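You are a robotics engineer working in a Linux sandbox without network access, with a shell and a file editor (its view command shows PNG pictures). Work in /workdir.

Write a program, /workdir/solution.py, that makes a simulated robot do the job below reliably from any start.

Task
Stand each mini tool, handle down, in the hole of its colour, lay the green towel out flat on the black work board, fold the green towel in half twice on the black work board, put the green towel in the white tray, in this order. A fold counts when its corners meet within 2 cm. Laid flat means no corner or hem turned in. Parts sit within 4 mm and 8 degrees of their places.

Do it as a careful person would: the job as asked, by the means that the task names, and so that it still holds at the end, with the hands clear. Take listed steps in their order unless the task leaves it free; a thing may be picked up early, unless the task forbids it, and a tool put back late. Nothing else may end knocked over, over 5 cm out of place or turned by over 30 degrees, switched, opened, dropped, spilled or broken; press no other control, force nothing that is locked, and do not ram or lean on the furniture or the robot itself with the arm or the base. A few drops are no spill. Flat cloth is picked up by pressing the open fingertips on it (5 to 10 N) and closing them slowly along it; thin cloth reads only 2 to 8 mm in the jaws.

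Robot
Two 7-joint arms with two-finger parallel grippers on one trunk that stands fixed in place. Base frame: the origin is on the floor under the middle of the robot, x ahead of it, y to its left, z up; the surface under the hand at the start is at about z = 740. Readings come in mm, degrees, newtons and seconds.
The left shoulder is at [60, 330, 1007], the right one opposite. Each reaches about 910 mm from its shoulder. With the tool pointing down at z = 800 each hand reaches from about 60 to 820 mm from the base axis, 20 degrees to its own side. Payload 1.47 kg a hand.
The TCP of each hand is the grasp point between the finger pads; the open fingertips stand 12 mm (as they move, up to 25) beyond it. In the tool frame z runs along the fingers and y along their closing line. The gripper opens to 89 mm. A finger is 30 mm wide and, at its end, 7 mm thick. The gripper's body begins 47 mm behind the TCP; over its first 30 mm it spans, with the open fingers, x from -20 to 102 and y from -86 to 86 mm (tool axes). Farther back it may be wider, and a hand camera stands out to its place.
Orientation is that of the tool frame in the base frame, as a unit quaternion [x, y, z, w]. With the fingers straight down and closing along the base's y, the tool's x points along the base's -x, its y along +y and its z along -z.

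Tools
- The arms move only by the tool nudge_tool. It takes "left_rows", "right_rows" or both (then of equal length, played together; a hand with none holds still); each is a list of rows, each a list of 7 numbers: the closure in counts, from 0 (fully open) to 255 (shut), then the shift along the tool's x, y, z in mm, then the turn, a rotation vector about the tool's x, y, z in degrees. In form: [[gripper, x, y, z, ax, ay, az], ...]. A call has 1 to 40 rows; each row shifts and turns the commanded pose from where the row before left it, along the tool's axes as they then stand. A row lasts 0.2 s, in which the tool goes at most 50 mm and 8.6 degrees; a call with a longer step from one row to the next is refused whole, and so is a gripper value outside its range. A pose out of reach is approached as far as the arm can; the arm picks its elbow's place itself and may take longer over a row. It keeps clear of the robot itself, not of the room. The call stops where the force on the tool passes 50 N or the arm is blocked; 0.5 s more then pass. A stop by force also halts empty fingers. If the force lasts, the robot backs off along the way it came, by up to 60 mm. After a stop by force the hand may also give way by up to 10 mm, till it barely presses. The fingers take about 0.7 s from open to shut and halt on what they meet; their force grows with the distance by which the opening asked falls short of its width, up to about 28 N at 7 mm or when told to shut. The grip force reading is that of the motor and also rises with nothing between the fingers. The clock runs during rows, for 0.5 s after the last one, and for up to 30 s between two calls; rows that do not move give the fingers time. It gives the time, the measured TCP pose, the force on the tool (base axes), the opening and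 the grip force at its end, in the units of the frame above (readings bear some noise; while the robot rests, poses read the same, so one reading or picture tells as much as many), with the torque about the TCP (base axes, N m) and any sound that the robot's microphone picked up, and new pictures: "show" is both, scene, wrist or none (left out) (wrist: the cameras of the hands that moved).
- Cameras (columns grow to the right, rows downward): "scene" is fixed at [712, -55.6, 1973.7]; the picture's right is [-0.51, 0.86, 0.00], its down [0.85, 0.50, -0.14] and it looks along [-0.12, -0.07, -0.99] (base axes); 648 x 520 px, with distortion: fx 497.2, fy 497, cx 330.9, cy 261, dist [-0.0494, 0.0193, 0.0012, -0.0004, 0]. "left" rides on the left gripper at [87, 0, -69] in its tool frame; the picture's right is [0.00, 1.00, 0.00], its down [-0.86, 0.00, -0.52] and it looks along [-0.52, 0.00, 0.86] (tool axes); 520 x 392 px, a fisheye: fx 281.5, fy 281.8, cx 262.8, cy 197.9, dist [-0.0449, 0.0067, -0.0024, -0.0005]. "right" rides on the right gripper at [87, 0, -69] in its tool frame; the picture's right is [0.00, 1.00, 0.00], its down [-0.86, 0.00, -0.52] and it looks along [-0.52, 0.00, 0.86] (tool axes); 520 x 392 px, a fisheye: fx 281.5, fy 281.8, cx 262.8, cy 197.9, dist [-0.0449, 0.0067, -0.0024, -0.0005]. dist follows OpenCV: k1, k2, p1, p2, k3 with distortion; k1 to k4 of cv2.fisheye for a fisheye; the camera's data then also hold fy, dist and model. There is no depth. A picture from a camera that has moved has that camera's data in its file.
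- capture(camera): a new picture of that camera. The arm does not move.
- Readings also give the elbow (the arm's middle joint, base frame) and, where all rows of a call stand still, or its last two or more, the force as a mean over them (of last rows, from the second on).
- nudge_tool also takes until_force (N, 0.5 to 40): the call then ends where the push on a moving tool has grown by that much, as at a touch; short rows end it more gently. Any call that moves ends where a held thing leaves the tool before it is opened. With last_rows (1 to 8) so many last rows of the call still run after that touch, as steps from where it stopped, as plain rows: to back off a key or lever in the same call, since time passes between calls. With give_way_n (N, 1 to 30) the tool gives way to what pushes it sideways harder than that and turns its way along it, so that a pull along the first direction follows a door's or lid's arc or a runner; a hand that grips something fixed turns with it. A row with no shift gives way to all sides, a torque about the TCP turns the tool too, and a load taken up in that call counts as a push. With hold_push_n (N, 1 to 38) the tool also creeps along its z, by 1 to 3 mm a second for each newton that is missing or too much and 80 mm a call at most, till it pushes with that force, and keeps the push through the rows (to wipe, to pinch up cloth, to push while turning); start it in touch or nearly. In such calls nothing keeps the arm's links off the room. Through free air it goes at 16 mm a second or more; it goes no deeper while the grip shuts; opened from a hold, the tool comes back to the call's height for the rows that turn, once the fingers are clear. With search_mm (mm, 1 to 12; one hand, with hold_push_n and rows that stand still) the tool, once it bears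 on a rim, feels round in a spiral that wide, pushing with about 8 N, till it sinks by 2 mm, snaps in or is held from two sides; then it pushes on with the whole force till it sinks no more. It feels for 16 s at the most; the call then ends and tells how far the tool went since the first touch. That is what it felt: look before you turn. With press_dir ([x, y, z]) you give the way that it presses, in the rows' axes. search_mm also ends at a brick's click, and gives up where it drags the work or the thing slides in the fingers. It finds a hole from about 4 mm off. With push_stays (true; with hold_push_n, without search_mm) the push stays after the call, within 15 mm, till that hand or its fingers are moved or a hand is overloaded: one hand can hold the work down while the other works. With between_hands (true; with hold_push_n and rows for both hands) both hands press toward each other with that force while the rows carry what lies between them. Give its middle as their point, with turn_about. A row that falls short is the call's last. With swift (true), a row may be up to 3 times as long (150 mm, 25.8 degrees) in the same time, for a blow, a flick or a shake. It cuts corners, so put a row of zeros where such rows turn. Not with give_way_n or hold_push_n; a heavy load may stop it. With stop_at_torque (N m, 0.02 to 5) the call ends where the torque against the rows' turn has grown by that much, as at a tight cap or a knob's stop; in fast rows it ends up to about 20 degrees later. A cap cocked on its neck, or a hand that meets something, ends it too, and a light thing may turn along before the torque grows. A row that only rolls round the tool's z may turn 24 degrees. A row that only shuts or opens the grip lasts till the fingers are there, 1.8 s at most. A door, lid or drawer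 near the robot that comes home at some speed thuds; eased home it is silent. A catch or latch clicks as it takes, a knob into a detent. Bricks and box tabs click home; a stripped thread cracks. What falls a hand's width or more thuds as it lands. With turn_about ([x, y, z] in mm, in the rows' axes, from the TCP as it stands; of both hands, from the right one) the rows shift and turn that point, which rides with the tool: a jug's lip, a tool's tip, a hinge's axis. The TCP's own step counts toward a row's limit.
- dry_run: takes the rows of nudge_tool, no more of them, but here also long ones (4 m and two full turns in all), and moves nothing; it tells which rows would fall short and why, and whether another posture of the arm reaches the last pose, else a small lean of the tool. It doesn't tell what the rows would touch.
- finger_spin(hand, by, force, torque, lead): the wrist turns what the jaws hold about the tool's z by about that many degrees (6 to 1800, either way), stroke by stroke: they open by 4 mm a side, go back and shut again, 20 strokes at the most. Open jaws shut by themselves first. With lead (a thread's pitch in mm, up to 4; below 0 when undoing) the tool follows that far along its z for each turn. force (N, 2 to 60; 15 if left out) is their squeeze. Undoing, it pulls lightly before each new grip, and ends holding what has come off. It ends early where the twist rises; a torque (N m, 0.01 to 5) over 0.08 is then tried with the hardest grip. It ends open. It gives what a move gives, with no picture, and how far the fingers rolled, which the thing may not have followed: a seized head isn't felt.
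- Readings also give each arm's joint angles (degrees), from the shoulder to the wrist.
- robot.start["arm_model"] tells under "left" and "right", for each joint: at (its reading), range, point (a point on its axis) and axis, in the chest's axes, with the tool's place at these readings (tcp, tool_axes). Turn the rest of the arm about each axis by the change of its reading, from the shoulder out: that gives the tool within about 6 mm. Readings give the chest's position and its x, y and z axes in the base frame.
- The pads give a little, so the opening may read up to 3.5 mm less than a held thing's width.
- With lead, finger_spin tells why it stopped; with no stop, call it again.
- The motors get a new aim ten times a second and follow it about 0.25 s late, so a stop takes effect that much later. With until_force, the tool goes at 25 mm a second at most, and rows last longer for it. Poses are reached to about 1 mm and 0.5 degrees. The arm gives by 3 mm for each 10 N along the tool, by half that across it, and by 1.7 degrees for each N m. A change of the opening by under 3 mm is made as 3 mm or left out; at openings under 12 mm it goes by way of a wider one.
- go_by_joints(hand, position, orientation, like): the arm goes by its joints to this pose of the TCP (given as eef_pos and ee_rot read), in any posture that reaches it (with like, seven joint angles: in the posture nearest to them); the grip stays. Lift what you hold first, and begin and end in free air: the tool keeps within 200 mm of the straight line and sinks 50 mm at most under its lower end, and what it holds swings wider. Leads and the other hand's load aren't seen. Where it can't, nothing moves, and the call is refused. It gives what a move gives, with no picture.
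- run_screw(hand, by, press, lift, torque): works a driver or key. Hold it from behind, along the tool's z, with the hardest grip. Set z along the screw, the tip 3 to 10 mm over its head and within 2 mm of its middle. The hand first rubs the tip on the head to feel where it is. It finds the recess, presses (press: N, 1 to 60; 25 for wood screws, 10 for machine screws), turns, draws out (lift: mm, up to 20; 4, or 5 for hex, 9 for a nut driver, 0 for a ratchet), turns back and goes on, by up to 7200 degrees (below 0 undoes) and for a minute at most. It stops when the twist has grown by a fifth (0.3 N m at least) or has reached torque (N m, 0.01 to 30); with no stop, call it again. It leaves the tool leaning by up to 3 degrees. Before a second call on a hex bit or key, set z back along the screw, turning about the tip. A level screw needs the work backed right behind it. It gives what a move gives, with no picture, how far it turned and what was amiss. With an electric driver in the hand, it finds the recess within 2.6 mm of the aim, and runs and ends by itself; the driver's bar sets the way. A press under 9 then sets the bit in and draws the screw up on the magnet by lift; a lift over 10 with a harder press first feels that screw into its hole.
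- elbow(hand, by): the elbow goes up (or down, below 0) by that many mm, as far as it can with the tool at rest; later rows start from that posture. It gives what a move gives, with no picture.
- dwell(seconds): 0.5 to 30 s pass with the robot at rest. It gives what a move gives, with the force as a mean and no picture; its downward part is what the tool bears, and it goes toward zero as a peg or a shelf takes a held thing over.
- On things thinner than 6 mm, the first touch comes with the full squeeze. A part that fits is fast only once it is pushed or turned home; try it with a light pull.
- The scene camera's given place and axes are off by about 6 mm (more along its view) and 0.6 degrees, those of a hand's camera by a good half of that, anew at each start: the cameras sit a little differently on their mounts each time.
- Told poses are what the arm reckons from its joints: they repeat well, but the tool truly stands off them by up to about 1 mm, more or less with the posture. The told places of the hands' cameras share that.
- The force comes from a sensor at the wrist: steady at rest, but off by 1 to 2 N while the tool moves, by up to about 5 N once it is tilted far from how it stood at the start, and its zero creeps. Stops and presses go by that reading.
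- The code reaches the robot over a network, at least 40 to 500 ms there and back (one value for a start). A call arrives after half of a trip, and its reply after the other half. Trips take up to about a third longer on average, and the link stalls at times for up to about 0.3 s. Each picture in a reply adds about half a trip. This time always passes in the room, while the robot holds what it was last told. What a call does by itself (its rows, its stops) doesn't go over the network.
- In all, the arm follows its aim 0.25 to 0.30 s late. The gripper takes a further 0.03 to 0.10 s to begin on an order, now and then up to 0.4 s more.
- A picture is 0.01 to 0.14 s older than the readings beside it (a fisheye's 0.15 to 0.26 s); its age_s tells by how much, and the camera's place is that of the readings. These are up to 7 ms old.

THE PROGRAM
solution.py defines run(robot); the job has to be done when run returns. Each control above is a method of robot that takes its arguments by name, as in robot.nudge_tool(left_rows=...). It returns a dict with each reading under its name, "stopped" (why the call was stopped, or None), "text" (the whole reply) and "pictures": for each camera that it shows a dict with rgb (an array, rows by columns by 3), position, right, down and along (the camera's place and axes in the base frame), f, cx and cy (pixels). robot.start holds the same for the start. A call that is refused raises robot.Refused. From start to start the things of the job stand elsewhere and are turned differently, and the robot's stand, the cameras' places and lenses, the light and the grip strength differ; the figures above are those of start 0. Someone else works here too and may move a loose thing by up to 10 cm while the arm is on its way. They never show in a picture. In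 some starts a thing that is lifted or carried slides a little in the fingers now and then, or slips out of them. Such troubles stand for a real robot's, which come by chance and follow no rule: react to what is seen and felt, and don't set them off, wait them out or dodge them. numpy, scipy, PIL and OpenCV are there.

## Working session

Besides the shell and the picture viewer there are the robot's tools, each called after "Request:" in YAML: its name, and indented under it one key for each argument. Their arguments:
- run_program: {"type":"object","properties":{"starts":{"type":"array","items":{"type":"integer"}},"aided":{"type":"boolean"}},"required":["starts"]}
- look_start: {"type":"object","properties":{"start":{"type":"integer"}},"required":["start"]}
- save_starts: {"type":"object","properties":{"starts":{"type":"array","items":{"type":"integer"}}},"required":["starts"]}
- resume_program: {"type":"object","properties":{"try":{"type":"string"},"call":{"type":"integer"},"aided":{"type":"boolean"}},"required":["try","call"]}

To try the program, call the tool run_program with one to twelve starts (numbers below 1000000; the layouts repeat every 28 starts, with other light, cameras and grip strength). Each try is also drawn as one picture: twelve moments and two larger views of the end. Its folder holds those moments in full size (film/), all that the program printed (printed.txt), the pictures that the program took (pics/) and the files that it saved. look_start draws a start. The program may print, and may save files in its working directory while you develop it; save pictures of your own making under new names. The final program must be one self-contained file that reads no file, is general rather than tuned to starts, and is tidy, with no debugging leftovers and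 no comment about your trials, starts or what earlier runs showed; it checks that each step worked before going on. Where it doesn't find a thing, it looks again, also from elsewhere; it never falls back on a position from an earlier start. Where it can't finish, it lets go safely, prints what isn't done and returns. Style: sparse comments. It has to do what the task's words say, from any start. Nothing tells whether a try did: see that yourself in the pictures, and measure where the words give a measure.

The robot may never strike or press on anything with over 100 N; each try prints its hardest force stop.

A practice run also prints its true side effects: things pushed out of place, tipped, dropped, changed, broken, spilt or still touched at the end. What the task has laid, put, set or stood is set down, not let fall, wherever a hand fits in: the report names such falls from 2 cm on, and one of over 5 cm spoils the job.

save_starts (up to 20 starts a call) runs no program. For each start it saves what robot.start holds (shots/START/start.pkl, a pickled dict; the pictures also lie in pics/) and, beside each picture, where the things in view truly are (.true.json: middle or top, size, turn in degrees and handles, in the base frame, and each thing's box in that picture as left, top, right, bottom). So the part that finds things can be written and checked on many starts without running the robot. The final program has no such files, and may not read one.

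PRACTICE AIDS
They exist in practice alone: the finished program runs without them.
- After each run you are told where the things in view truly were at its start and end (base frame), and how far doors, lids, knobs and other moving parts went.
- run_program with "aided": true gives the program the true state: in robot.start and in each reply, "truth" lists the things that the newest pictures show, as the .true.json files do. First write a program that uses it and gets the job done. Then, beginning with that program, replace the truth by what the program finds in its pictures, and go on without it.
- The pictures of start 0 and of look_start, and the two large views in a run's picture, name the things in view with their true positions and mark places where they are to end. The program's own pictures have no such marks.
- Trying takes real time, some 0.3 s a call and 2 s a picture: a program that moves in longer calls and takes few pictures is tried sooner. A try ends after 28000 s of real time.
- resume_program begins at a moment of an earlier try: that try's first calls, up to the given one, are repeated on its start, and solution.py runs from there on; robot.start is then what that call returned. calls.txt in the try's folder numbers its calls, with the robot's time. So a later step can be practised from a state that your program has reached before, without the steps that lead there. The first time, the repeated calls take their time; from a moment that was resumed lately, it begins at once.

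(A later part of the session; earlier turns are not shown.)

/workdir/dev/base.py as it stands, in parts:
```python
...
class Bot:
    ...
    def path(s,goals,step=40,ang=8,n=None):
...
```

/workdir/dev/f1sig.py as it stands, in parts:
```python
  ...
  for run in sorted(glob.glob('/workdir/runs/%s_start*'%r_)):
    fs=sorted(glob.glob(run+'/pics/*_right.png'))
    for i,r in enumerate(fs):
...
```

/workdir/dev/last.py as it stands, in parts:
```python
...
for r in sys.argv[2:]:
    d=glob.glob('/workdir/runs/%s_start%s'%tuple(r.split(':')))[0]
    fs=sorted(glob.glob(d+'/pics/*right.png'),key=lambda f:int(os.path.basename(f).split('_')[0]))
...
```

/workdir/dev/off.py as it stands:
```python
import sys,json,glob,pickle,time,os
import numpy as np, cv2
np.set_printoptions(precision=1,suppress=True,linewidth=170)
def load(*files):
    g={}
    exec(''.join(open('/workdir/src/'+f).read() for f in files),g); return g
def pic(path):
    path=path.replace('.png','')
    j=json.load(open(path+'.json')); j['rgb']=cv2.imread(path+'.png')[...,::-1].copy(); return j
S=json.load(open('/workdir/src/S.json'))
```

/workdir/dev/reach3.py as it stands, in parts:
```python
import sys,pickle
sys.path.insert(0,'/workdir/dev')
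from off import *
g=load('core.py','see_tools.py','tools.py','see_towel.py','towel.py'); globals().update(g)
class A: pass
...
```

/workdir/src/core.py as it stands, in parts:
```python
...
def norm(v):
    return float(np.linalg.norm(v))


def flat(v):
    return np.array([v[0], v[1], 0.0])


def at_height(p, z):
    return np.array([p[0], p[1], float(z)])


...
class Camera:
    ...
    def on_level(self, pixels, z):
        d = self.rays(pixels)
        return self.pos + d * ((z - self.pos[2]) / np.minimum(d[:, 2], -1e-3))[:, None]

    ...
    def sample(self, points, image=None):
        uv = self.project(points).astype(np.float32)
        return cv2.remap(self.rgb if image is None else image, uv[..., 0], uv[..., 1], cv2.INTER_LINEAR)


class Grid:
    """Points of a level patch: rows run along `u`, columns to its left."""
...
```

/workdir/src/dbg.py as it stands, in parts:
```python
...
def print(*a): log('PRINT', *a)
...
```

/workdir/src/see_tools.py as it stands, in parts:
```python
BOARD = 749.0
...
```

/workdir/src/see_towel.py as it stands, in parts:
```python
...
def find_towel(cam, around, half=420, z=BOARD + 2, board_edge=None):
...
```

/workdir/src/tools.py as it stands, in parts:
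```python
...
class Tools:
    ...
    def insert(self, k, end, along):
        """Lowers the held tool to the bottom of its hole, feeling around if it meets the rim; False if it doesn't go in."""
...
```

View /workdir/tmp/s.png

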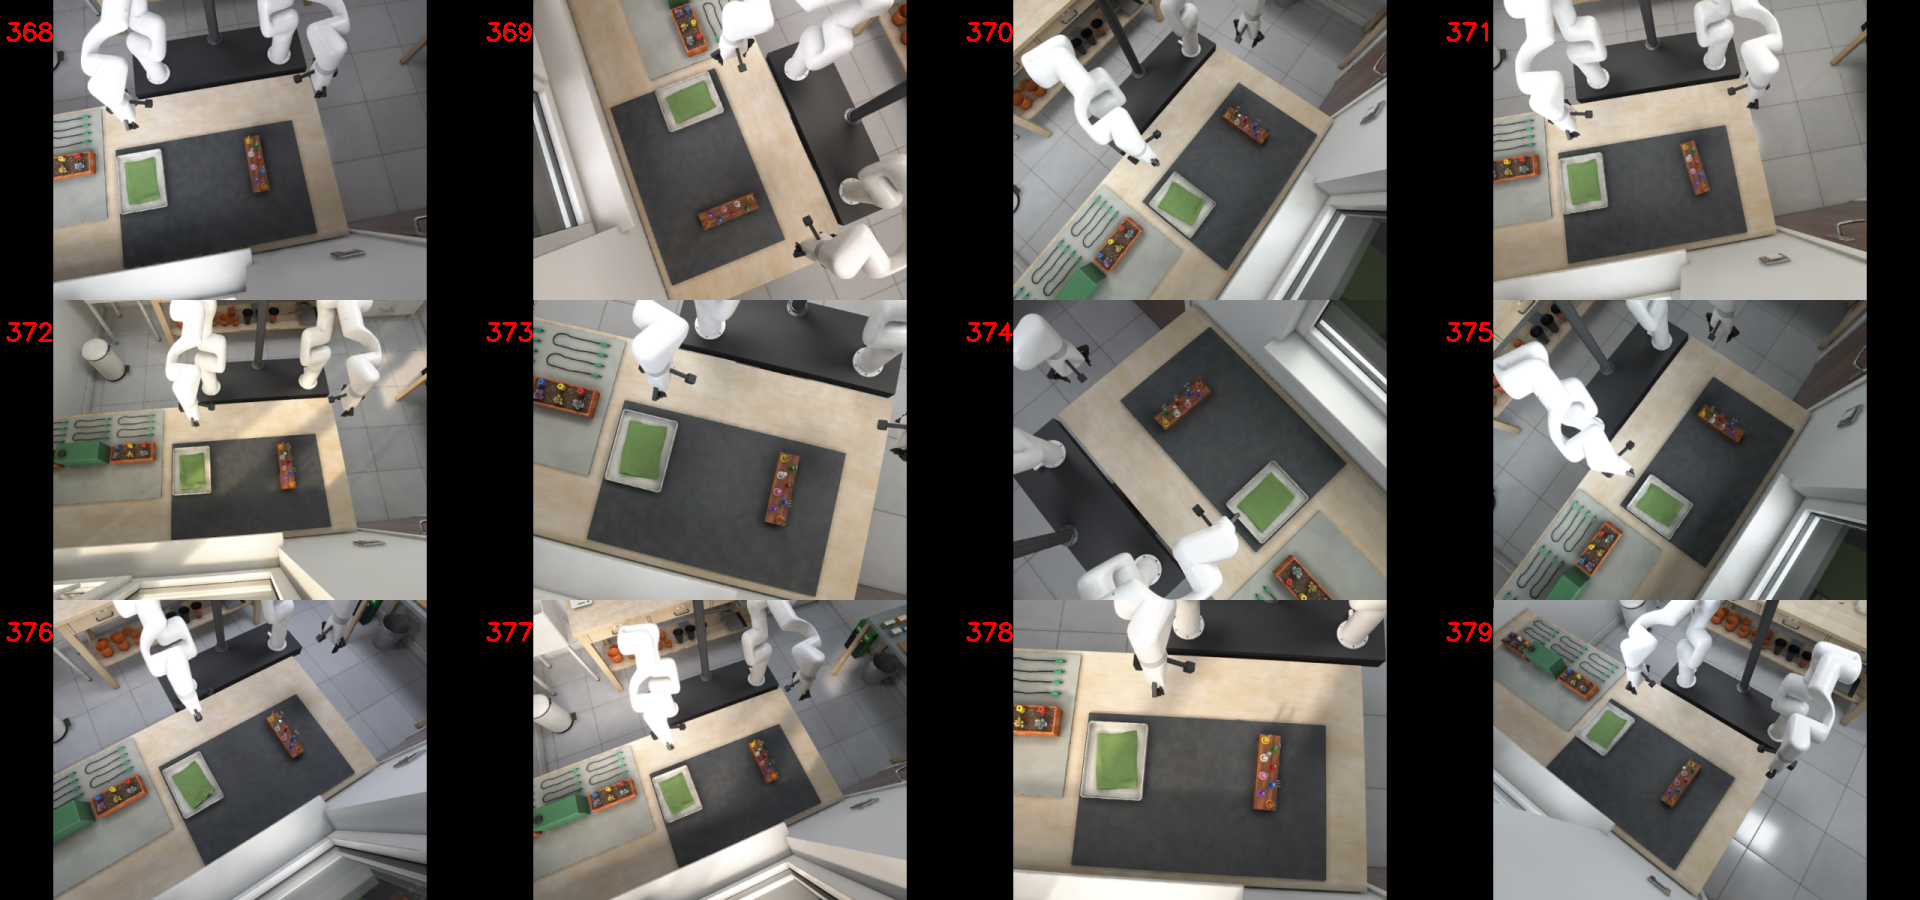

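Request:
run_program:
  starts: [358,362,380,381,382,383,384,385,386,387,388,389]

```text
start 358: the program ran to its end; ended at 620 s after 213 calls; force stops 0; side effects: none; picture: runs/062_start358/film.png
truly, at the start (base frame, mm): mini trowel middle [485.0, 230.0, 756.0], turned 179.0 degrees; mini dibber middle [529.0, 234.0, 756.0], turned 179.0 degrees; mini rake middle [573.0, 232.0, 758.0], turned 179.0 degrees; mini brush middle [617.0, 236.0, 756.0], turned 178.0 degrees; mini spade middle [661.0, 234.0, 756.0], turned 179.0 degrees; mini lifter middle [705.0, 233.0, 756.0], turned 179.0 degrees; mini tamper middle [749.0, 238.0, 756.0], turned 179.0 degrees; mini pick middle [793.0, 232.0, 756.0], turned 180.0 degrees; green towel middle [656.0, -138.0, 750.0], its own corners [[405.0, -55.0, 741.0], [494.0, -341.0, 752.0], [898.0, -217.0, 750.0], [807.0, 69.0, 750.0]], 100% lying open; black work board top [725.0, -135.0, 749.0], turned -90.0 degrees; tray top [625.0, -460.0, 753.0], turned -90.0 degrees
truly, at the end (base frame, mm): mini trowel middle [625.0, 113.0, 827.0], turned -80.0 degrees; mini dibber middle [529.0, 80.0, 823.0], turned -80.0 degrees; mini rake middle [688.0, 115.0, 825.0], turned -80.0 degrees; mini brush middle [752.0, 113.0, 821.0], turned -81.0 degrees; mini spade middle [560.0, 113.0, 823.0], turned -81.0 degrees; mini lifter middle [719.0, 81.0, 824.0], turned -80.0 degrees; mini tamper middle [591.0, 80.0, 819.0], turned -79.0 degrees; mini pick middle [655.0, 80.0, 825.0], turned -87.0 degrees; green towel middle [622.0, -456.0, 757.0], its own corners [[510.0, -392.0, 755.0], [519.0, -389.0, 758.0], [521.0, -401.0, 759.0], [519.0, -395.0, 754.0]], 27% lying open; black work board top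 [725.0, -135.0, 749.0], turned -90.0 degrees; tray top [625.0, -460.0, 753.0], turned -90.0 degrees; white tray middle [625.0, -460.0, 764.0], turned -90.0 degrees; tube end middle [377.0, -719.0, 755.0], turned 37.0 degrees; tube end middle [333.0, -719.0, 755.0], turned 48.0 degrees; tube end middle [289.0, -719.0, 755.0], turned 37.0 degrees
truly, parts that move: light switch rocker turns from -7 (shut) to 7 (open) degrees: 7 at the start, 7 to 7 on the way, 7 at the end
Done: find the tool block
Done: stand the tools in their holes
Done: lay the towel out on the board
Done: fold the towel twice
Done: put the towel in the tray

start 362: the program ran to its end; ended at 590 s after 220 calls; force stops 0; side effects: none; picture: runs/062_start362/film.png
truly, at the start (base frame, mm): mini trowel middle [485.0, 130.0, 756.0], turned 179.0 degrees; mini dibber middle [529.0, 134.0, 756.0], turned 179.0 degrees; mini rake middle [573.0, 132.0, 758.0], turned 179.0 degrees; mini brush middle [617.0, 136.0, 756.0], turned 178.0 degrees; mini spade middle [661.0, 134.0, 756.0], turned 179.0 degrees; mini lifter middle [705.0, 133.0, 756.0], turned 179.0 degrees; mini tamper middle [749.0, 138.0, 756.0], turned 179.0 degrees; mini pick middle [793.0, 132.0, 756.0], turned 180.0 degrees; green towel middle [659.0, -216.0, 750.0], its own corners [[454.0, -46.0, 750.0], [434.0, -346.0, 752.0], [855.0, -378.0, 750.0], [875.0, -79.0, 750.0]], 100% lying open; black work board top [725.0, -235.0, 749.0], turned -90.0 degrees; tray top [625.0, -560.0, 753.0], turned -90.0 degrees; tool block middle [640.0, -7.0, 769.0], turned 0.0 degrees
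truly, at the end (base frame, mm): mini trowel middle [625.0, 8.0, 827.0], turned -80.0 degrees; mini dibber middle [529.0, -22.0, 823.0], turned -80.0 degrees; mini rake middle [689.0, 11.0, 825.0], turned -81.0 degrees; mini brush middle [753.0, 8.0, 821.0], turned -81.0 degrees; mini spade middle [561.0, 9.0, 823.0], turned -80.0 degrees; mini lifter middle [720.0, -24.0, 824.0], turned -81.0 degrees; mini tamper middle [592.0, -24.0, 819.0], turned -85.0 degrees; mini pick middle [655.0, -24.0, 825.0], turned -93.0 degrees; green towel middle [618.0, -557.0, 757.0], its own corners [[508.0, -493.0, 754.0], [514.0, -488.0, 757.0], [515.0, -510.0, 758.0], [526.0, -490.0, 754.0]], 26% lying open; black work board top [725.0, -235.0, 749.0], turned -90.0 degrees; tray top [625.0, -560.0, 753.0], turned -90.0 degrees; white tray middle [625.0, -560.0, 764.0], turned -90.0 degrees; black work board middle [725.0, -235.0, 744.0], turned -90.0 degrees
Done: find the tool block
Done: stand the tools in their holes
Done: lay the towel out on the board
Trying again: the pinch doesn't hold both layers of the hem
Done: fold the towel twice
Done: put the towel in the tray

start 380: the program ran to its end; ended at 526 s after 182 calls; force stops 0; side effects: none; picture: runs/062_start380/film.png
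truly, at the start (base frame, mm): mini trowel middle [485.0, 130.0, 756.0], turned 179.0 degrees; mini dibber middle [529.0, 134.0, 756.0], turned 179.0 degrees; mini rake middle [573.0, 132.0, 758.0], turned 179.0 degrees; mini brush middle [617.0, 136.0, 756.0], turned 178.0 degrees; mini spade middle [661.0, 133.0, 756.0], turned 179.0 degrees; mini lifter middle [705.0, 133.0, 756.0], turned 179.0 degrees; mini tamper middle [749.0, 137.0, 756.0], turned 179.0 degrees; mini pick middle [793.0, 132.0, 756.0], turned 180.0 degrees; green towel middle [664.0, -220.0, 750.0], its own corners [[437.0, -80.0, 750.0], [459.0, -380.0, 752.0], [881.0, -354.0, 750.0], [859.0, -54.0, 750.0]], 100% lying open; black work board top [725.0, -235.0, 749.0], turned -90.0 degrees; tray top [625.0, -560.0, 753.0], turned -90.0 degrees; black work board middle [725.0, -235.0, 744.0], turned -90.0 degrees; white tray middle [625.0, -560.0, 764.0], turned -90.0 degrees; tool block middle [640.0, -7.0, 769.0], turned 0.0 degrees
truly, at the end (base frame, mm): mini trowel middle [624.0, 9.0, 827.0], turned -80.0 degrees; mini dibber middle [529.0, -24.0, 823.0], turned -80.0 degrees; mini rake middle [688.0, 10.0, 825.0], turned -82.0 degrees; mini brush middle [753.0, 9.0, 821.0], turned -80.0 degrees; mini spade middle [561.0, 9.0, 823.0], turned -82.0 degrees; mini lifter middle [721.0, -23.0, 824.0], turned -80.0 degrees; mini tamper middle [593.0, -23.0, 819.0], turned -87.0 degrees; mini pick middle [657.0, -23.0, 825.0], turned -91.0 degrees; green towel middle [625.0, -561.0, 757.0], its own corners [[514.0, -498.0, 754.0], [516.0, -499.0, 756.0], [520.0, -516.0, 758.0], [531.0, -498.0, 754.0]], 27% lying open; black work board top [725.0, -235.0, 749.0], turned -90.0 degrees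; tray top [625.0, -560.0, 753.0], turned -90.0 degrees; white tray middle [625.0, -560.0, 764.0], turned -90.0 degrees; black work board middle [725.0, -235.0, 744.0], turned -90.0 degrees
truly, parts that move: light switch rocker turns from -7 (shut) to 7 (open) degrees: 7 at the start, 7 to 7 on the way, 7 at the end
Done: find the tool block
Done: stand the tools in their holes
Done: lay the towel out on the board
Done: fold the towel twice
Done: put the towel in the tray

start 381: the program ran to its end; ended at 540 s after 201 calls; force stops 0; side effects: none; picture: runs/062_start381/film.png
truly, at the start (base frame, mm): mini trowel middle [485.0, 230.0, 756.0], turned 179.0 degrees; mini dibber middle [529.0, 234.0, 756.0], turned 179.0 degrees; mini rake middle [573.0, 232.0, 758.0], turned 179.0 degrees; mini brush middle [617.0, 236.0, 756.0], turned 178.0 degrees; mini spade middle [661.0, 234.0, 756.0], turned 179.0 degrees; mini lifter middle [705.0, 233.0, 756.0], turned 179.0 degrees; mini tamper middle [749.0, 238.0, 756.0], turned 179.0 degrees; mini pick middle [793.0, 232.0, 756.0], turned 180.0 degrees; green towel middle [630.0, -114.0, 749.0], its own corners [[417.0, 43.0, 741.0], [414.0, -256.0, 744.0], [836.0, -264.0, 750.0], [838.0, 36.0, 750.0]], 100% lying open; black work board top [725.0, -135.0, 749.0], turned -90.0 degrees; tray top [625.0, -460.0, 753.0], turned -90.0 degrees
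truly, at the end (base frame, mm): mini trowel middle [625.0, 110.0, 827.0], turned -83.0 degrees; mini dibber middle [528.0, 78.0, 823.0], turned -80.0 degrees; mini rake middle [687.0, 112.0, 825.0], turned -80.0 degrees; mini brush middle [753.0, 110.0, 821.0], turned -81.0 degrees; mini spade middle [560.0, 110.0, 823.0], turned -82.0 degrees; mini lifter middle [720.0, 78.0, 824.0], turned -80.0 degrees; mini tamper middle [592.0, 78.0, 819.0], turned -80.0 degrees; mini pick middle [657.0, 78.0, 825.0], turned -83.0 degrees; green towel middle [622.0, -461.0, 757.0], its own corners [[515.0, -394.0, 755.0], [519.0, -390.0, 757.0], [520.0, -405.0, 759.0], [522.0, -398.0, 754.0]], 27% lying open; black work board top [725.0, -135.0, 749.0], turned -90.0 degrees; tray top [625.0, -460.0, 753.0], turned -90.0 degrees; white tray middle [625.0, -460.0, 764.0], turned -90.0 degrees; tube end middle [377.0, -719.0, 755.0], turned 37.0 degrees; tube end middle [333.0, -719.0, 755.0], turned 48.0 degrees; tube end middle [289.0, -719.0, 755.0], turned 37.0 degrees
truly, parts that move: light switch rocker turns from -7 (shut) to 7 (open) degrees: 7 at the start, 7 to 7 on the way, 7 at the end
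Done: find the tool block
Done: stand the tools in their holes
Done: lay the towel out on the board
Trying again: the pinch isn't on the towel's middle line
Done: fold the towel twice
Done: put the towel in the tray

start 382: the program ran to its end; ended at 510 s after 176 calls; force stops 0; side effects: none; picture: runs/062_start382/film.png
truly, at the start (base frame, mm): mini trowel middle [485.0, 230.0, 756.0], turned 179.0 degrees; mini dibber middle [529.0, 234.0, 756.0], turned 179.0 degrees; mini rake middle [573.0, 232.0, 758.0], turned 179.0 degrees; mini brush middle [617.0, 236.0, 756.0], turned 178.0 degrees; mini spade middle [661.0, 234.0, 756.0], turned 179.0 degrees; mini lifter middle [705.0, 233.0, 756.0], turned 179.0 degrees; mini tamper middle [749.0, 238.0, 756.0], turned 179.0 degrees; mini pick middle [793.0, 232.0, 756.0], turned 180.0 degrees; green towel middle [703.0, -131.0, 750.0], its own corners [[490.0, 29.0, 750.0], [484.0, -271.0, 752.0], [906.0, -284.0, 750.0], [913.0, 16.0, 750.0]], 100% lying open; black work board top [725.0, -135.0, 749.0], turned -90.0 degrees; tray top [625.0, -460.0, 753.0], turned -90.0 degrees; tool block middle [640.0, 93.0, 769.0], turned 0.0 degrees; black work board middle [725.0, -135.0, 744.0], turned -90.0 degrees; white tray middle [625.0, -460.0, 764.0], turned -90.0 degrees
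truly, at the end (base frame, mm): mini trowel middle [624.0, 109.0, 827.0], turned -80.0 degrees; mini dibber middle [527.0, 77.0, 823.0], turned -80.0 degrees; mini rake middle [687.0, 110.0, 825.0], turned -80.0 degrees; mini brush middle [751.0, 109.0, 821.0], turned -80.0 degrees; mini spade middle [560.0, 108.0, 823.0], turned -77.0 degrees; mini lifter middle [719.0, 76.0, 824.0], turned -79.0 degrees; mini tamper middle [592.0, 76.0, 819.0], turned -79.0 degrees; mini pick middle [656.0, 77.0, 825.0], turned -86.0 degrees; green towel middle [619.0, -455.0, 757.0], its own corners [[507.0, -392.0, 754.0], [512.0, -389.0, 758.0], [518.0, -402.0, 759.0], [519.0, -393.0, 754.0]], 27% lying open; black work board top [725.0, -135.0, 749.0], turned -90.0 degrees; tray top [625.0, -460.0, 753.0], turned -90.0 degrees; white tray middle [625.0, -460.0, 764.0], turned -90.0 degrees; tube end middle [377.0, -719.0, 755.0], turned 37.0 degrees; tube end middle [333.0, -719.0, 755.0], turned 48.0 degrees; tube end middle [289.0, -719.0, 755.0], turned 37.0 degrees
truly, parts that move: light switch rocker turns from -7 (shut) to 7 (open) degrees: 7 at the start, 7 to 7 on the way, 7 at the end
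Done: find the tool block
Done: stand the tools in their holes
Done: lay the towel out on the board
Done: fold the towel twice
Done: put the towel in the tray

start 383: the program ran to its end; ended at 506 s after 194 calls; force stops 0; side effects: none; picture: runs/062_start383/film.png
truly, at the start (base frame, mm): mini trowel middle [485.0, 180.0, 756.0], turned 179.0 degrees; mini dibber middle [529.0, 184.0, 756.0], turned 179.0 degrees; mini rake middle [573.0, 182.0, 758.0], turned 179.0 degrees; mini brush middle [617.0, 186.0, 756.0], turned 178.0 degrees; mini spade middle [661.0, 184.0, 756.0], turned 179.0 degrees; mini lifter middle [705.0, 183.0, 756.0], turned 179.0 degrees; mini tamper middle [749.0, 188.0, 756.0], turned 179.0 degrees; mini pick middle [793.0, 182.0, 756.0], turned 180.0 degrees; green towel middle [642.0, -215.0, 750.0], its own corners [[429.0, -55.0, 747.0], [424.0, -355.0, 746.0], [846.0, -367.0, 750.0], [851.0, -67.0, 750.0]], 100% lying open; black work board top [725.0, -185.0, 749.0], turned -90.0 degrees; tray top [625.0, -510.0, 753.0], turned -90.0 degrees; tool block middle [640.0, 43.0, 769.0], turned 0.0 degrees; black work board middle [725.0, -185.0, 744.0], turned -90.0 degrees
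truly, at the end (base frame, mm): mini trowel middle [623.0, 58.0, 827.0], turned -79.0 degrees; mini dibber middle [528.0, 26.0, 823.0], turned -79.0 degrees; mini rake middle [688.0, 61.0, 825.0], turned -80.0 degrees; mini brush middle [751.0, 60.0, 821.0], turned -79.0 degrees; mini spade middle [559.0, 58.0, 823.0], turned -79.0 degrees; mini lifter middle [720.0, 28.0, 824.0], turned -77.0 degrees; mini tamper middle [591.0, 27.0, 819.0], turned -79.0 degrees; mini pick middle [656.0, 28.0, 825.0], turned -94.0 degrees; green towel middle [620.0, -504.0, 756.0], its own corners [[509.0, -441.0, 755.0], [516.0, -438.0, 759.0], [520.0, -450.0, 760.0], [518.0, -443.0, 754.0]], 27% lying open; black work board top [725.0, -185.0, 749.0], turned -90.0 degrees; tray top [625.0, -510.0, 753.0], turned -90.0 degrees; white tray middle [625.0, -510.0, 764.0], turned -90.0 degrees
truly, parts that move: light switch rocker turns from -7 (shut) to 7 (open) degrees: 7 at the start, 7 to 7 on the way, 7 at the end
Done: find the tool block
Done: stand the tools in their holes
Done: lay the towel out on the board
Done: fold the towel twice
Done: put the towel in the tray

start 384: the program ran to its end; ended at 478 s after 172 calls; force stops 0; side effects: none; picture: runs/062_start384/film.png
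truly, at the start (base frame, mm): mini trowel middle [485.0, 230.0, 756.0], turned 179.0 degrees; mini dibber middle [529.0, 234.0, 756.0], turned 179.0 degrees; mini rake middle [573.0, 232.0, 758.0], turned 179.0 degrees; mini brush middle [617.0, 236.0, 756.0], turned 178.0 degrees; mini spade middle [661.0, 234.0, 756.0], turned 179.0 degrees; mini lifter middle [705.0, 233.0, 756.0], turned 179.0 degrees; mini tamper middle [749.0, 238.0, 756.0], turned 179.0 degrees; mini pick middle [793.0, 232.0, 756.0], turned 180.0 degrees; green towel middle [650.0, -157.0, 750.0], its own corners [[425.0, -15.0, 745.0], [444.0, -315.0, 752.0], [866.0, -292.0, 750.0], [846.0, 7.0, 750.0]], 100% lying open; black work board top [725.0, -135.0, 749.0], turned -90.0 degrees; tray top [625.0, -460.0, 753.0], turned -90.0 degrees; black work board middle [725.0, -135.0, 744.0], turned -90.0 degrees; white tray middle [625.0, -460.0, 764.0], turned -90.0 degrees
truly, at the end (base frame, mm): mini trowel middle [624.0, 110.0, 827.0], turned -80.0 degrees; mini dibber middle [528.0, 78.0, 823.0], turned -80.0 degrees; mini rake middle [688.0, 112.0, 825.0], turned -80.0 degrees; mini brush middle [752.0, 110.0, 821.0], turned -74.0 degrees; mini spade middle [560.0, 110.0, 823.0], turned -79.0 degrees; mini lifter middle [719.0, 77.0, 824.0], turned -80.0 degrees; mini tamper middle [592.0, 78.0, 819.0], turned -79.0 degrees; mini pick middle [656.0, 78.0, 825.0], turned -82.0 degrees; green towel middle [618.0, -458.0, 756.0], its own corners [[510.0, -389.0, 755.0], [518.0, -386.0, 759.0], [519.0, -401.0, 760.0], [519.0, -393.0, 754.0]], 28% lying open; black work board top [725.0, -135.0, 749.0], turned -90.0 degrees; tray top [625.0, -460.0, 753.0], turned -90.0 degrees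; white tray middle [625.0, -460.0, 764.0], turned -90.0 degrees; tube end middle [377.0, -719.0, 755.0], turned 37.0 degrees; tube end middle [333.0, -719.0, 755.0], turned 48.0 degrees; tube end middle [289.0, -719.0, 755.0], turned 37.0 degrees
truly, parts that move: light switch rocker turns from -7 (shut) to 7 (open) degrees: 7 at the start, 7 to 7 on the way, 7 at the end
Done: find the tool block
Done: stand the tools in their holes
Done: lay the towel out on the board
Done: fold the towel twice
Done: put the towel in the tray

start 385: the program ran to its end; ended at 555 s after 190 calls; force stops 0; side effects: none; picture: runs/062_start385/film.png
truly, at the start (base frame, mm): mini trowel middle [485.0, 230.0, 756.0], turned 179.0 degrees; mini dibber middle [529.0, 234.0, 756.0], turned 179.0 degrees; mini rake middle [573.0, 232.0, 758.0], turned 179.0 degrees; mini brush middle [617.0, 236.0, 756.0], turned 178.0 degrees; mini spade middle [661.0, 234.0, 756.0], turned 179.0 degrees; mini lifter middle [705.0, 233.0, 756.0], turned 179.0 degrees; mini tamper middle [749.0, 238.0, 756.0], turned 179.0 degrees; mini pick middle [793.0, 232.0, 756.0], turned 180.0 degrees; green towel middle [623.0, -154.0, 749.0], its own corners [[387.0, -34.0, 741.0], [432.0, -330.0, 749.0], [850.0, -270.0, 750.0], [804.0, 27.0, 750.0]], 100% lying open; black work board top [725.0, -135.0, 749.0], turned -90.0 degrees; tray top [625.0, -460.0, 753.0], turned -90.0 degrees; black work board middle [725.0, -135.0, 744.0], turned -90.0 degrees; tool block middle [640.0, 93.0, 769.0], turned 0.0 degrees
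truly, at the end (base frame, mm): mini trowel middle [624.0, 109.0, 827.0], turned -80.0 degrees; mini dibber middle [528.0, 77.0, 823.0], turned -77.0 degrees; mini rake middle [688.0, 111.0, 825.0], turned -79.0 degrees; mini brush middle [753.0, 110.0, 821.0], turned -77.0 degrees; mini spade middle [561.0, 110.0, 823.0], turned -79.0 degrees; mini lifter middle [720.0, 77.0, 824.0], turned -80.0 degrees; mini tamper middle [591.0, 77.0, 819.0], turned -79.0 degrees; mini pick middle [656.0, 78.0, 825.0], turned -81.0 degrees; green towel middle [619.0, -448.0, 758.0], its own corners [[511.0, -385.0, 755.0], [524.0, -381.0, 757.0], [518.0, -393.0, 759.0], [516.0, -381.0, 754.0]], 26% lying open; black work board top [725.0, -135.0, 749.0], turned -90.0 degrees; tray top [625.0, -460.0, 753.0], turned -90.0 degrees; white tray middle [625.0, -460.0, 764.0], turned -90.0 degrees; tube end middle [377.0, -719.0, 755.0], turned 37.0 degrees; tube end middle [333.0, -719.0, 755.0], turned 48.0 degrees; tube end middle [289.0, -719.0, 755.0], turned 37.0 degrees
Done: find the tool block
Done: stand the tools in their holes
Done: lay the towel out on the board
Done: fold the towel twice
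Done: put the towel in the tray

start 386: the program ran to its end; ended at 681 s after 228 calls; force stops 0; side effects: none; picture: runs/062_start386/film.png
truly, at the start (base frame, mm): mini trowel middle [485.0, 230.0, 756.0], turned 179.0 degrees; mini dibber middle [529.0, 234.0, 756.0], turned 179.0 degrees; mini rake middle [573.0, 232.0, 758.0], turned 179.0 degrees; mini brush middle [617.0, 236.0, 756.0], turned 178.0 degrees; mini spade middle [661.0, 234.0, 756.0], turned 179.0 degrees; mini lifter middle [705.0, 233.0, 756.0], turned 179.0 degrees; mini tamper middle [749.0, 238.0, 756.0], turned 179.0 degrees; mini pick middle [793.0, 232.0, 756.0], turned 180.0 degrees; green towel middle [656.0, -138.0, 750.0], its own corners [[405.0, -55.0, 741.0], [494.0, -341.0, 752.0], [898.0, -217.0, 750.0], [807.0, 69.0, 750.0]], 100% lying open; black work board top [725.0, -135.0, 749.0], turned -90.0 degrees; tray top [625.0, -460.0, 753.0], turned -90.0 degrees; white tray middle [625.0, -460.0, 764.0], turned -90.0 degrees; black work board middle [725.0, -135.0, 744.0], turned -90.0 degrees
truly, at the end (base frame, mm): mini trowel middle [623.0, 110.0, 827.0], turned -80.0 degrees; mini dibber middle [527.0, 77.0, 823.0], turned -80.0 degrees; mini rake middle [686.0, 111.0, 825.0], turned -80.0 degrees; mini brush middle [751.0, 110.0, 821.0], turned -76.0 degrees; mini spade middle [560.0, 110.0, 823.0], turned -78.0 degrees; mini lifter middle [720.0, 78.0, 824.0], turned -79.0 degrees; mini tamper middle [591.0, 78.0, 819.0], turned -78.0 degrees; mini pick middle [655.0, 78.0, 825.0], turned -85.0 degrees; green towel middle [621.0, -458.0, 758.0], its own corners [[516.0, -389.0, 755.0], [517.0, -389.0, 757.0], [520.0, -402.0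, 759.0], [523.0, -394.0, 754.0]], 27% lying open; black work board top [725.0, -135.0, 749.0], turned -90.0 degrees; tray top [625.0, -460.0, 753.0], turned -90.0 degrees; white tray middle [625.0, -460.0, 764.0], turned -90.0 degrees; tube end middle [377.0, -719.0, 755.0], turned 37.0 degrees; tube end middle [333.0, -719.0, 755.0], turned 48.0 degrees; tube end middle [289.0, -719.0, 755.0], turned 37.0 degrees; tool block middle [640.0, 93.0, 769.0], turned 0.0 degrees
truly, parts that move: light switch rocker turns from -7 (shut) to 7 (open) degrees: 7 at the start, 7 to 7 on the way, 7 at the end
Done: find the tool block
Done: stand the tools in their holes
Done: lay the towel out on the board
Done: fold the towel twice
Trying again: the finger didn't find the board's edge
Trying again: the finger didn't find the board's edge
Done: put the towel in the tray

start 387: the program ran to its end; ended at 515 s after 188 calls; force stops 0; side effects: none; picture: runs/062_start387/film.png
truly, at the start (base frame, mm): mini trowel middle [485.0, 230.0, 756.0], turned 179.0 degrees; mini dibber middle [529.0, 234.0, 756.0], turned 179.0 degrees; mini rake middle [573.0, 232.0, 758.0], turned 179.0 degrees; mini brush middle [617.0, 236.0, 756.0], turned 178.0 degrees; mini spade middle [661.0, 234.0, 756.0], turned 179.0 degrees; mini lifter middle [705.0, 233.0, 756.0], turned 179.0 degrees; mini tamper middle [749.0, 238.0, 756.0], turned 179.0 degrees; mini pick middle [793.0, 232.0, 756.0], turned 180.0 degrees; green towel middle [637.0, -137.0, 749.0], its own corners [[443.0, 46.0, 750.0], [405.0, -252.0, 743.0], [822.0, -312.0, 750.0], [862.0, -14.0, 750.0]], 100% lying open; black work board top [725.0, -135.0, 749.0], turned -90.0 degrees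; tray top [625.0, -460.0, 753.0], turned -90.0 degrees; tool block middle [640.0, 93.0, 769.0], turned 0.0 degrees; white tray middle [625.0, -460.0, 764.0], turned -90.0 degrees; black work board middle [725.0, -135.0, 744.0], turned -90.0 degrees
truly, at the end (base frame, mm): mini trowel middle [625.0, 111.0, 827.0], turned -83.0 degrees; mini dibber middle [529.0, 79.0, 823.0], turned -81.0 degrees; mini rake middle [689.0, 110.0, 825.0], turned -81.0 degrees; mini brush middle [753.0, 109.0, 821.0], turned -81.0 degrees; mini spade middle [561.0, 111.0, 823.0], turned -80.0 degrees; mini lifter middle [721.0, 78.0, 824.0], turned -81.0 degrees; mini tamper middle [593.0, 79.0, 819.0], turned -83.0 degrees; mini pick middle [657.0, 78.0, 825.0], turned -87.0 degrees; green towel middle [620.0, -448.0, 757.0], its own corners [[511.0, -388.0, 756.0], [520.0, -375.0, 755.0], [521.0, -390.0, 772.0], [516.0, -390.0, 754.0]], 29% lying open; black work board top [725.0, -135.0, 749.0], turned -90.0 degrees; tray top [625.0, -460.0, 753.0], turned -90.0 degrees; white tray middle [625.0, -460.0, 764.0], turned -90.0 degrees; tube end middle [377.0, -719.0, 755.0], turned 37.0 degrees; tube end middle [333.0, -719.0, 755.0], turned 48.0 degrees; tube end middle [289.0, -719.0, 755.0], turned 37.0 degrees
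Done: find the tool block
Done: stand the tools in their holes
Done: lay the towel out on the board
Done: fold the towel twice
Done: put the towel in the tray

start 388: the program ran to its end; ended at 566 s after 211 calls; force stops 0; side effects: none; picture: runs/062_start388/film.png
truly, at the start (base frame, mm): mini trowel middle [485.0, 280.0, 756.0], turned 179.0 degrees; mini dibber middle [529.0, 284.0, 756.0], turned 179.0 degrees; mini rake middle [573.0, 282.0, 758.0], turned 179.0 degrees; mini brush middle [617.0, 286.0, 756.0], turned 178.0 degrees; mini spade middle [661.0, 284.0, 756.0], turned 179.0 degrees; mini lifter middle [705.0, 283.0, 756.0], turned 179.0 degrees; mini tamper middle [749.0, 288.0, 756.0], turned 179.0 degrees; mini pick middle [793.0, 282.0, 756.0], turned 180.0 degrees; green towel middle [613.0, -109.0, 749.0], its own corners [[360.0, -33.0, 741.0], [455.0, -308.0, 766.0], [856.0, -182.0, 750.0], [759.0, 101.0, 750.0]], 100% lying open; black work board top [725.0, -85.0, 749.0], turned -90.0 degrees; tray top [625.0, -410.0, 753.0], turned -90.0 degrees; tool block middle [640.0, 143.0, 769.0], turned 0.0 degrees; black work board middle [725.0, -85.0, 744.0], turned -90.0 degrees; white tray middle [625.0, -410.0, 764.0], turned -90.0 degrees
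truly, at the end (base frame, mm): mini trowel middle [623.0, 160.0, 827.0], turned -80.0 degrees; mini dibber middle [527.0, 127.0, 823.0], turned -80.0 degrees; mini rake middle [687.0, 161.0, 825.0], turned -79.0 degrees; mini brush middle [752.0, 161.0, 821.0], turned -81.0 degrees; mini spade middle [559.0, 160.0, 823.0], turned -80.0 degrees; mini lifter middle [720.0, 129.0, 824.0], turned -80.0 degrees; mini tamper middle [592.0, 128.0, 819.0], turned -80.0 degrees; mini pick middle [656.0, 129.0, 825.0], turned -86.0 degrees; green towel middle [620.0, -406.0, 756.0], its own corners [[510.0, -339.0, 755.0], [520.0, -336.0, 758.0], [521.0, -350.0, 759.0], [516.0, -345.0, 754.0]], 28% lying open; black work board top [725.0, -85.0, 749.0], turned -90.0 degrees; tray top [625.0, -410.0, 753.0], turned -90.0 degrees; white tray middle [625.0, -410.0, 764.0], turned -90.0 degrees; tube end middle [377.0, -669.0, 755.0], turned 37.0 degrees; tube end middle [333.0, -669.0, 755.0], turned 48.0 degrees; tube end middle [289.0, -669.0, 755.0], turned 37.0 degrees; tool block middle [640.0, 144.0, 769.0], turned 0.0 degrees
Done: find the tool block
Done: stand the tools in their holes
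Done: lay the towel out on the board
Done: fold the towel twice
Done: put the towel in the tray

start 389: the program ran to its end; ended at 513 s after 171 calls; force stops 0; side effects: none; picture: runs/062_start389/film.png
truly, at the start (base frame, mm): mini trowel middle [485.0, 280.0, 756.0], turned 179.0 degrees; mini dibber middle [529.0, 284.0, 756.0], turned 179.0 degrees; mini rake middle [573.0, 282.0, 758.0], turned 179.0 degrees; mini brush middle [617.0, 286.0, 756.0], turned 178.0 degrees; mini spade middle [661.0, 284.0, 756.0], turned 179.0 degrees; mini lifter middle [705.0, 283.0, 756.0], turned 179.0 degrees; mini tamper middle [749.0, 288.0, 756.0], turned 179.0 degrees; mini pick middle [793.0, 282.0, 756.0], turned 180.0 degrees; green towel middle [614.0, -86.0, 749.0], its own corners [[399.0, 70.0, 741.0], [399.0, -230.0, 742.0], [821.0, -235.0, 750.0], [821.0, 65.0, 750.0]], 100% lying open; black work board top [725.0, -85.0, 749.0], turned -90.0 degrees; tray top [625.0, -410.0, 753.0], turned -90.0 degrees; white tray middle [625.0, -410.0, 764.0], turned -90.0 degrees; black work board middle [725.0, -85.0, 744.0], turned -90.0 degrees
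truly, at the end (base frame, mm): mini trowel middle [624.0, 160.0, 827.0], turned -80.0 degrees; mini dibber middle [528.0, 128.0, 823.0], turned -80.0 degrees; mini rake middle [688.0, 161.0, 825.0], turned -79.0 degrees; mini brush middle [752.0, 160.0, 821.0], turned -80.0 degrees; mini spade middle [561.0, 160.0, 823.0], turned -80.0 degrees; mini lifter middle [720.0, 128.0, 824.0], turned -81.0 degrees; mini tamper middle [592.0, 128.0, 819.0], turned -80.0 degrees; mini pick middle [656.0, 128.0, 825.0], turned -89.0 degrees; green towel middle [620.0, -413.0, 757.0], its own corners [[512.0, -344.0, 755.0], [516.0, -342.0, 758.0], [519.0, -356.0, 759.0], [521.0, -347.0, 754.0]], 27% lying open; black work board top [725.0, -85.0, 749.0], turned -90.0 degrees; tray top [625.0, -410.0, 753.0], turned -90.0 degrees; white tray middle [625.0, -410.0, 764.0], turned -90.0 degrees; tube end middle [377.0, -669.0, 755.0], turned 37.0 degrees; tube end middle [333.0, -669.0, 755.0], turned 48.0 degrees; tube end middle [289.0, -669.0, 755.0], turned 37.0 degrees; tool block middle [640.0, 143.0, 769.0], turned 0.0 degrees
Done: find the tool block
Done: stand the tools in their holes
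Done: lay the towel out on the board
Done: fold the towel twice
Done: put the towel in the tray
```

```bash
cd /workdir; cat > dev/gap.py <<'E'
import numpy as np, itertools, sys, re
for line in sys.stdin:
    if not line.strip(): continue
    k,rest=line.split(None,1); c=np.array(re.findall(r'-?\d+',rest),float).reshape(4,3)
    d={(i,j):np.linalg.norm(c[i]-c[j]) for i,j in itertools.combinations(range(4),2)}
    m=max(d,key=d.get); print(k,'max %.1f'%d[m],m,(c-c[3])[:3].astype(int).tolist(), 'pairs 01 %.0f 23 %.0f 03 %.0f 12 %.0f'%(d[0,1],d[2,3],d[0,3],d[1,2]))
E
python3 dev/gap.py <<'E'
358 510,-392,755 519,-389,758 521,-401,759 519,-395,754
362 508,-493,754 514,-488,757 515,-510,758 526,-490,754
380 514,-498,754 516,-499,756 520,-516,758 531,-498,754
381 515,-394,755 519,-390,757 520,-405,759 522,-398,754
382 507,-392,754 512,-389,758 518,-402,759 519,-393,754
383 509,-441,755 516,-438,759 520,-450,760 518,-443,754
384 510,-389,755 518,-386,759 519,-401,760 519,-393,754
385 511,-385,755 524,-381,757 518,-393,759 516,-381,754
386 516,-389,755 517,-389,757 520,-402,759 523,-394,754
387 511,-388,756 520,-375,755 521,-390,772 516,-390,754
388 510,-339,755 520,-336,758 521,-350,759 516,-345,754
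389 512,-344,755 516,-342,758 519,-356,759 521,-347,754
E
cat > dev/stages.py <<'E'
# top views of the last N right-camera looks of several runs
import sys,glob,os
sys.path.insert(0,'/workdir/dev')
from off import *
g=load('core.py','see_tools.py','tools.py','see_towel.py','towel.py'); globals().update(g)
rows=[]; N=int(sys.argv[1])
for r in sys.argv[2:]:
    run=glob.glob('/workdir/runs/%s_start%s'%tuple(r.split(':')))[0]+'/pics/'
    ims=[]
    for f in sorted(glob.glob(run+'*_right.png'))[::-1]:
        if os.path.exists(f.replace('_right','_left')): continue
        cam=Camera(pic(f),88.7)
        if cam.pos[2]<1000: continue
        s=find_towel(cam,cam.on_level([[260,140]],BOARD)[0],250)
        if not s or not s.whole or norm(flat(s.centre-cam.on_level([[260,140]],BOARD)[0]))>90: continue
        im=cam.sample(Grid(at_height(s.centre,BOARD+4),160,135,0.85).points)[::-1,::-1,::-1].copy()
        im=cv2.convertScaleAbs(im,alpha=1.35,beta=-10)
        cv2.putText(im,r[-3:]+' '+f[-13:-10],(5,20),0,.6,(0,0,255),2); ims.append(im)
        if len(ims)==N: break
    rows.append(np.hstack(ims[::-1]))
cv2.imwrite('/workdir/tmp/s.png',np.vstack(rows))
E
python3 dev/stages.py 5 062:362 062:380 062:387
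```

```text
358 max 14.8 (0, 2) [[-9, 3, 1], [0, 6, 4], [2, -6, 5]] pairs 01 10 23 8 03 10 12 12
362 max 23.2 (2, 3) [[-18, -3, 0], [-12, 2, 3], [-11, -20, 4]] pairs 01 8 23 23 03 18 12 22
380 max 21.5 (2, 3) [[-17, 0, 0], [-15, -1, 2], [-11, -18, 4]] pairs 01 3 23 21 03 17 12 18
381 max 15.2 (1, 2) [[-7, 4, 1], [-3, 8, 3], [-2, -7, 5]] pairs 01 6 23 9 03 8 12 15
382 max 15.7 (0, 2) [[-12, 1, 0], [-7, 4, 4], [-1, -9, 5]] pairs 01 7 23 10 03 12 12 14
383 max 15.1 (0, 2) [[-9, 2, 1], [-2, 5, 5], [2, -7, 6]] pairs 01 9 23 9 03 9 12 13
384 max 15.8 (0, 2) [[-9, 4, 1], [-1, 7, 5], [0, -8, 6]] pairs 01 9 23 10 03 10 12 15
385 max 13.7 (0, 1) [[-5, -4, 1], [8, 0, 3], [2, -12, 5]] pairs 01 14 23 13 03 6 12 14
386 max 14.2 (0, 2) [[-7, 5, 1], [-6, 5, 3], [-3, -8, 5]] pairs 01 2 23 10 03 9 12 13
387 max 22.7 (1, 2) [[-5, 2, 2], [4, 15, 1], [5, 0, 18]] pairs 01 16 23 19 03 6 12 23
388 max 16.1 (0, 2) [[-6, 6, 1], [4, 9, 4], [5, -5, 5]] pairs 01 11 23 9 03 9 12 14
389 max 14.5 (0, 2) [[-9, 3, 1], [-5, 5, 4], [-2, -9, 5]] pairs 01 5 23 10 03 10 12 14
```

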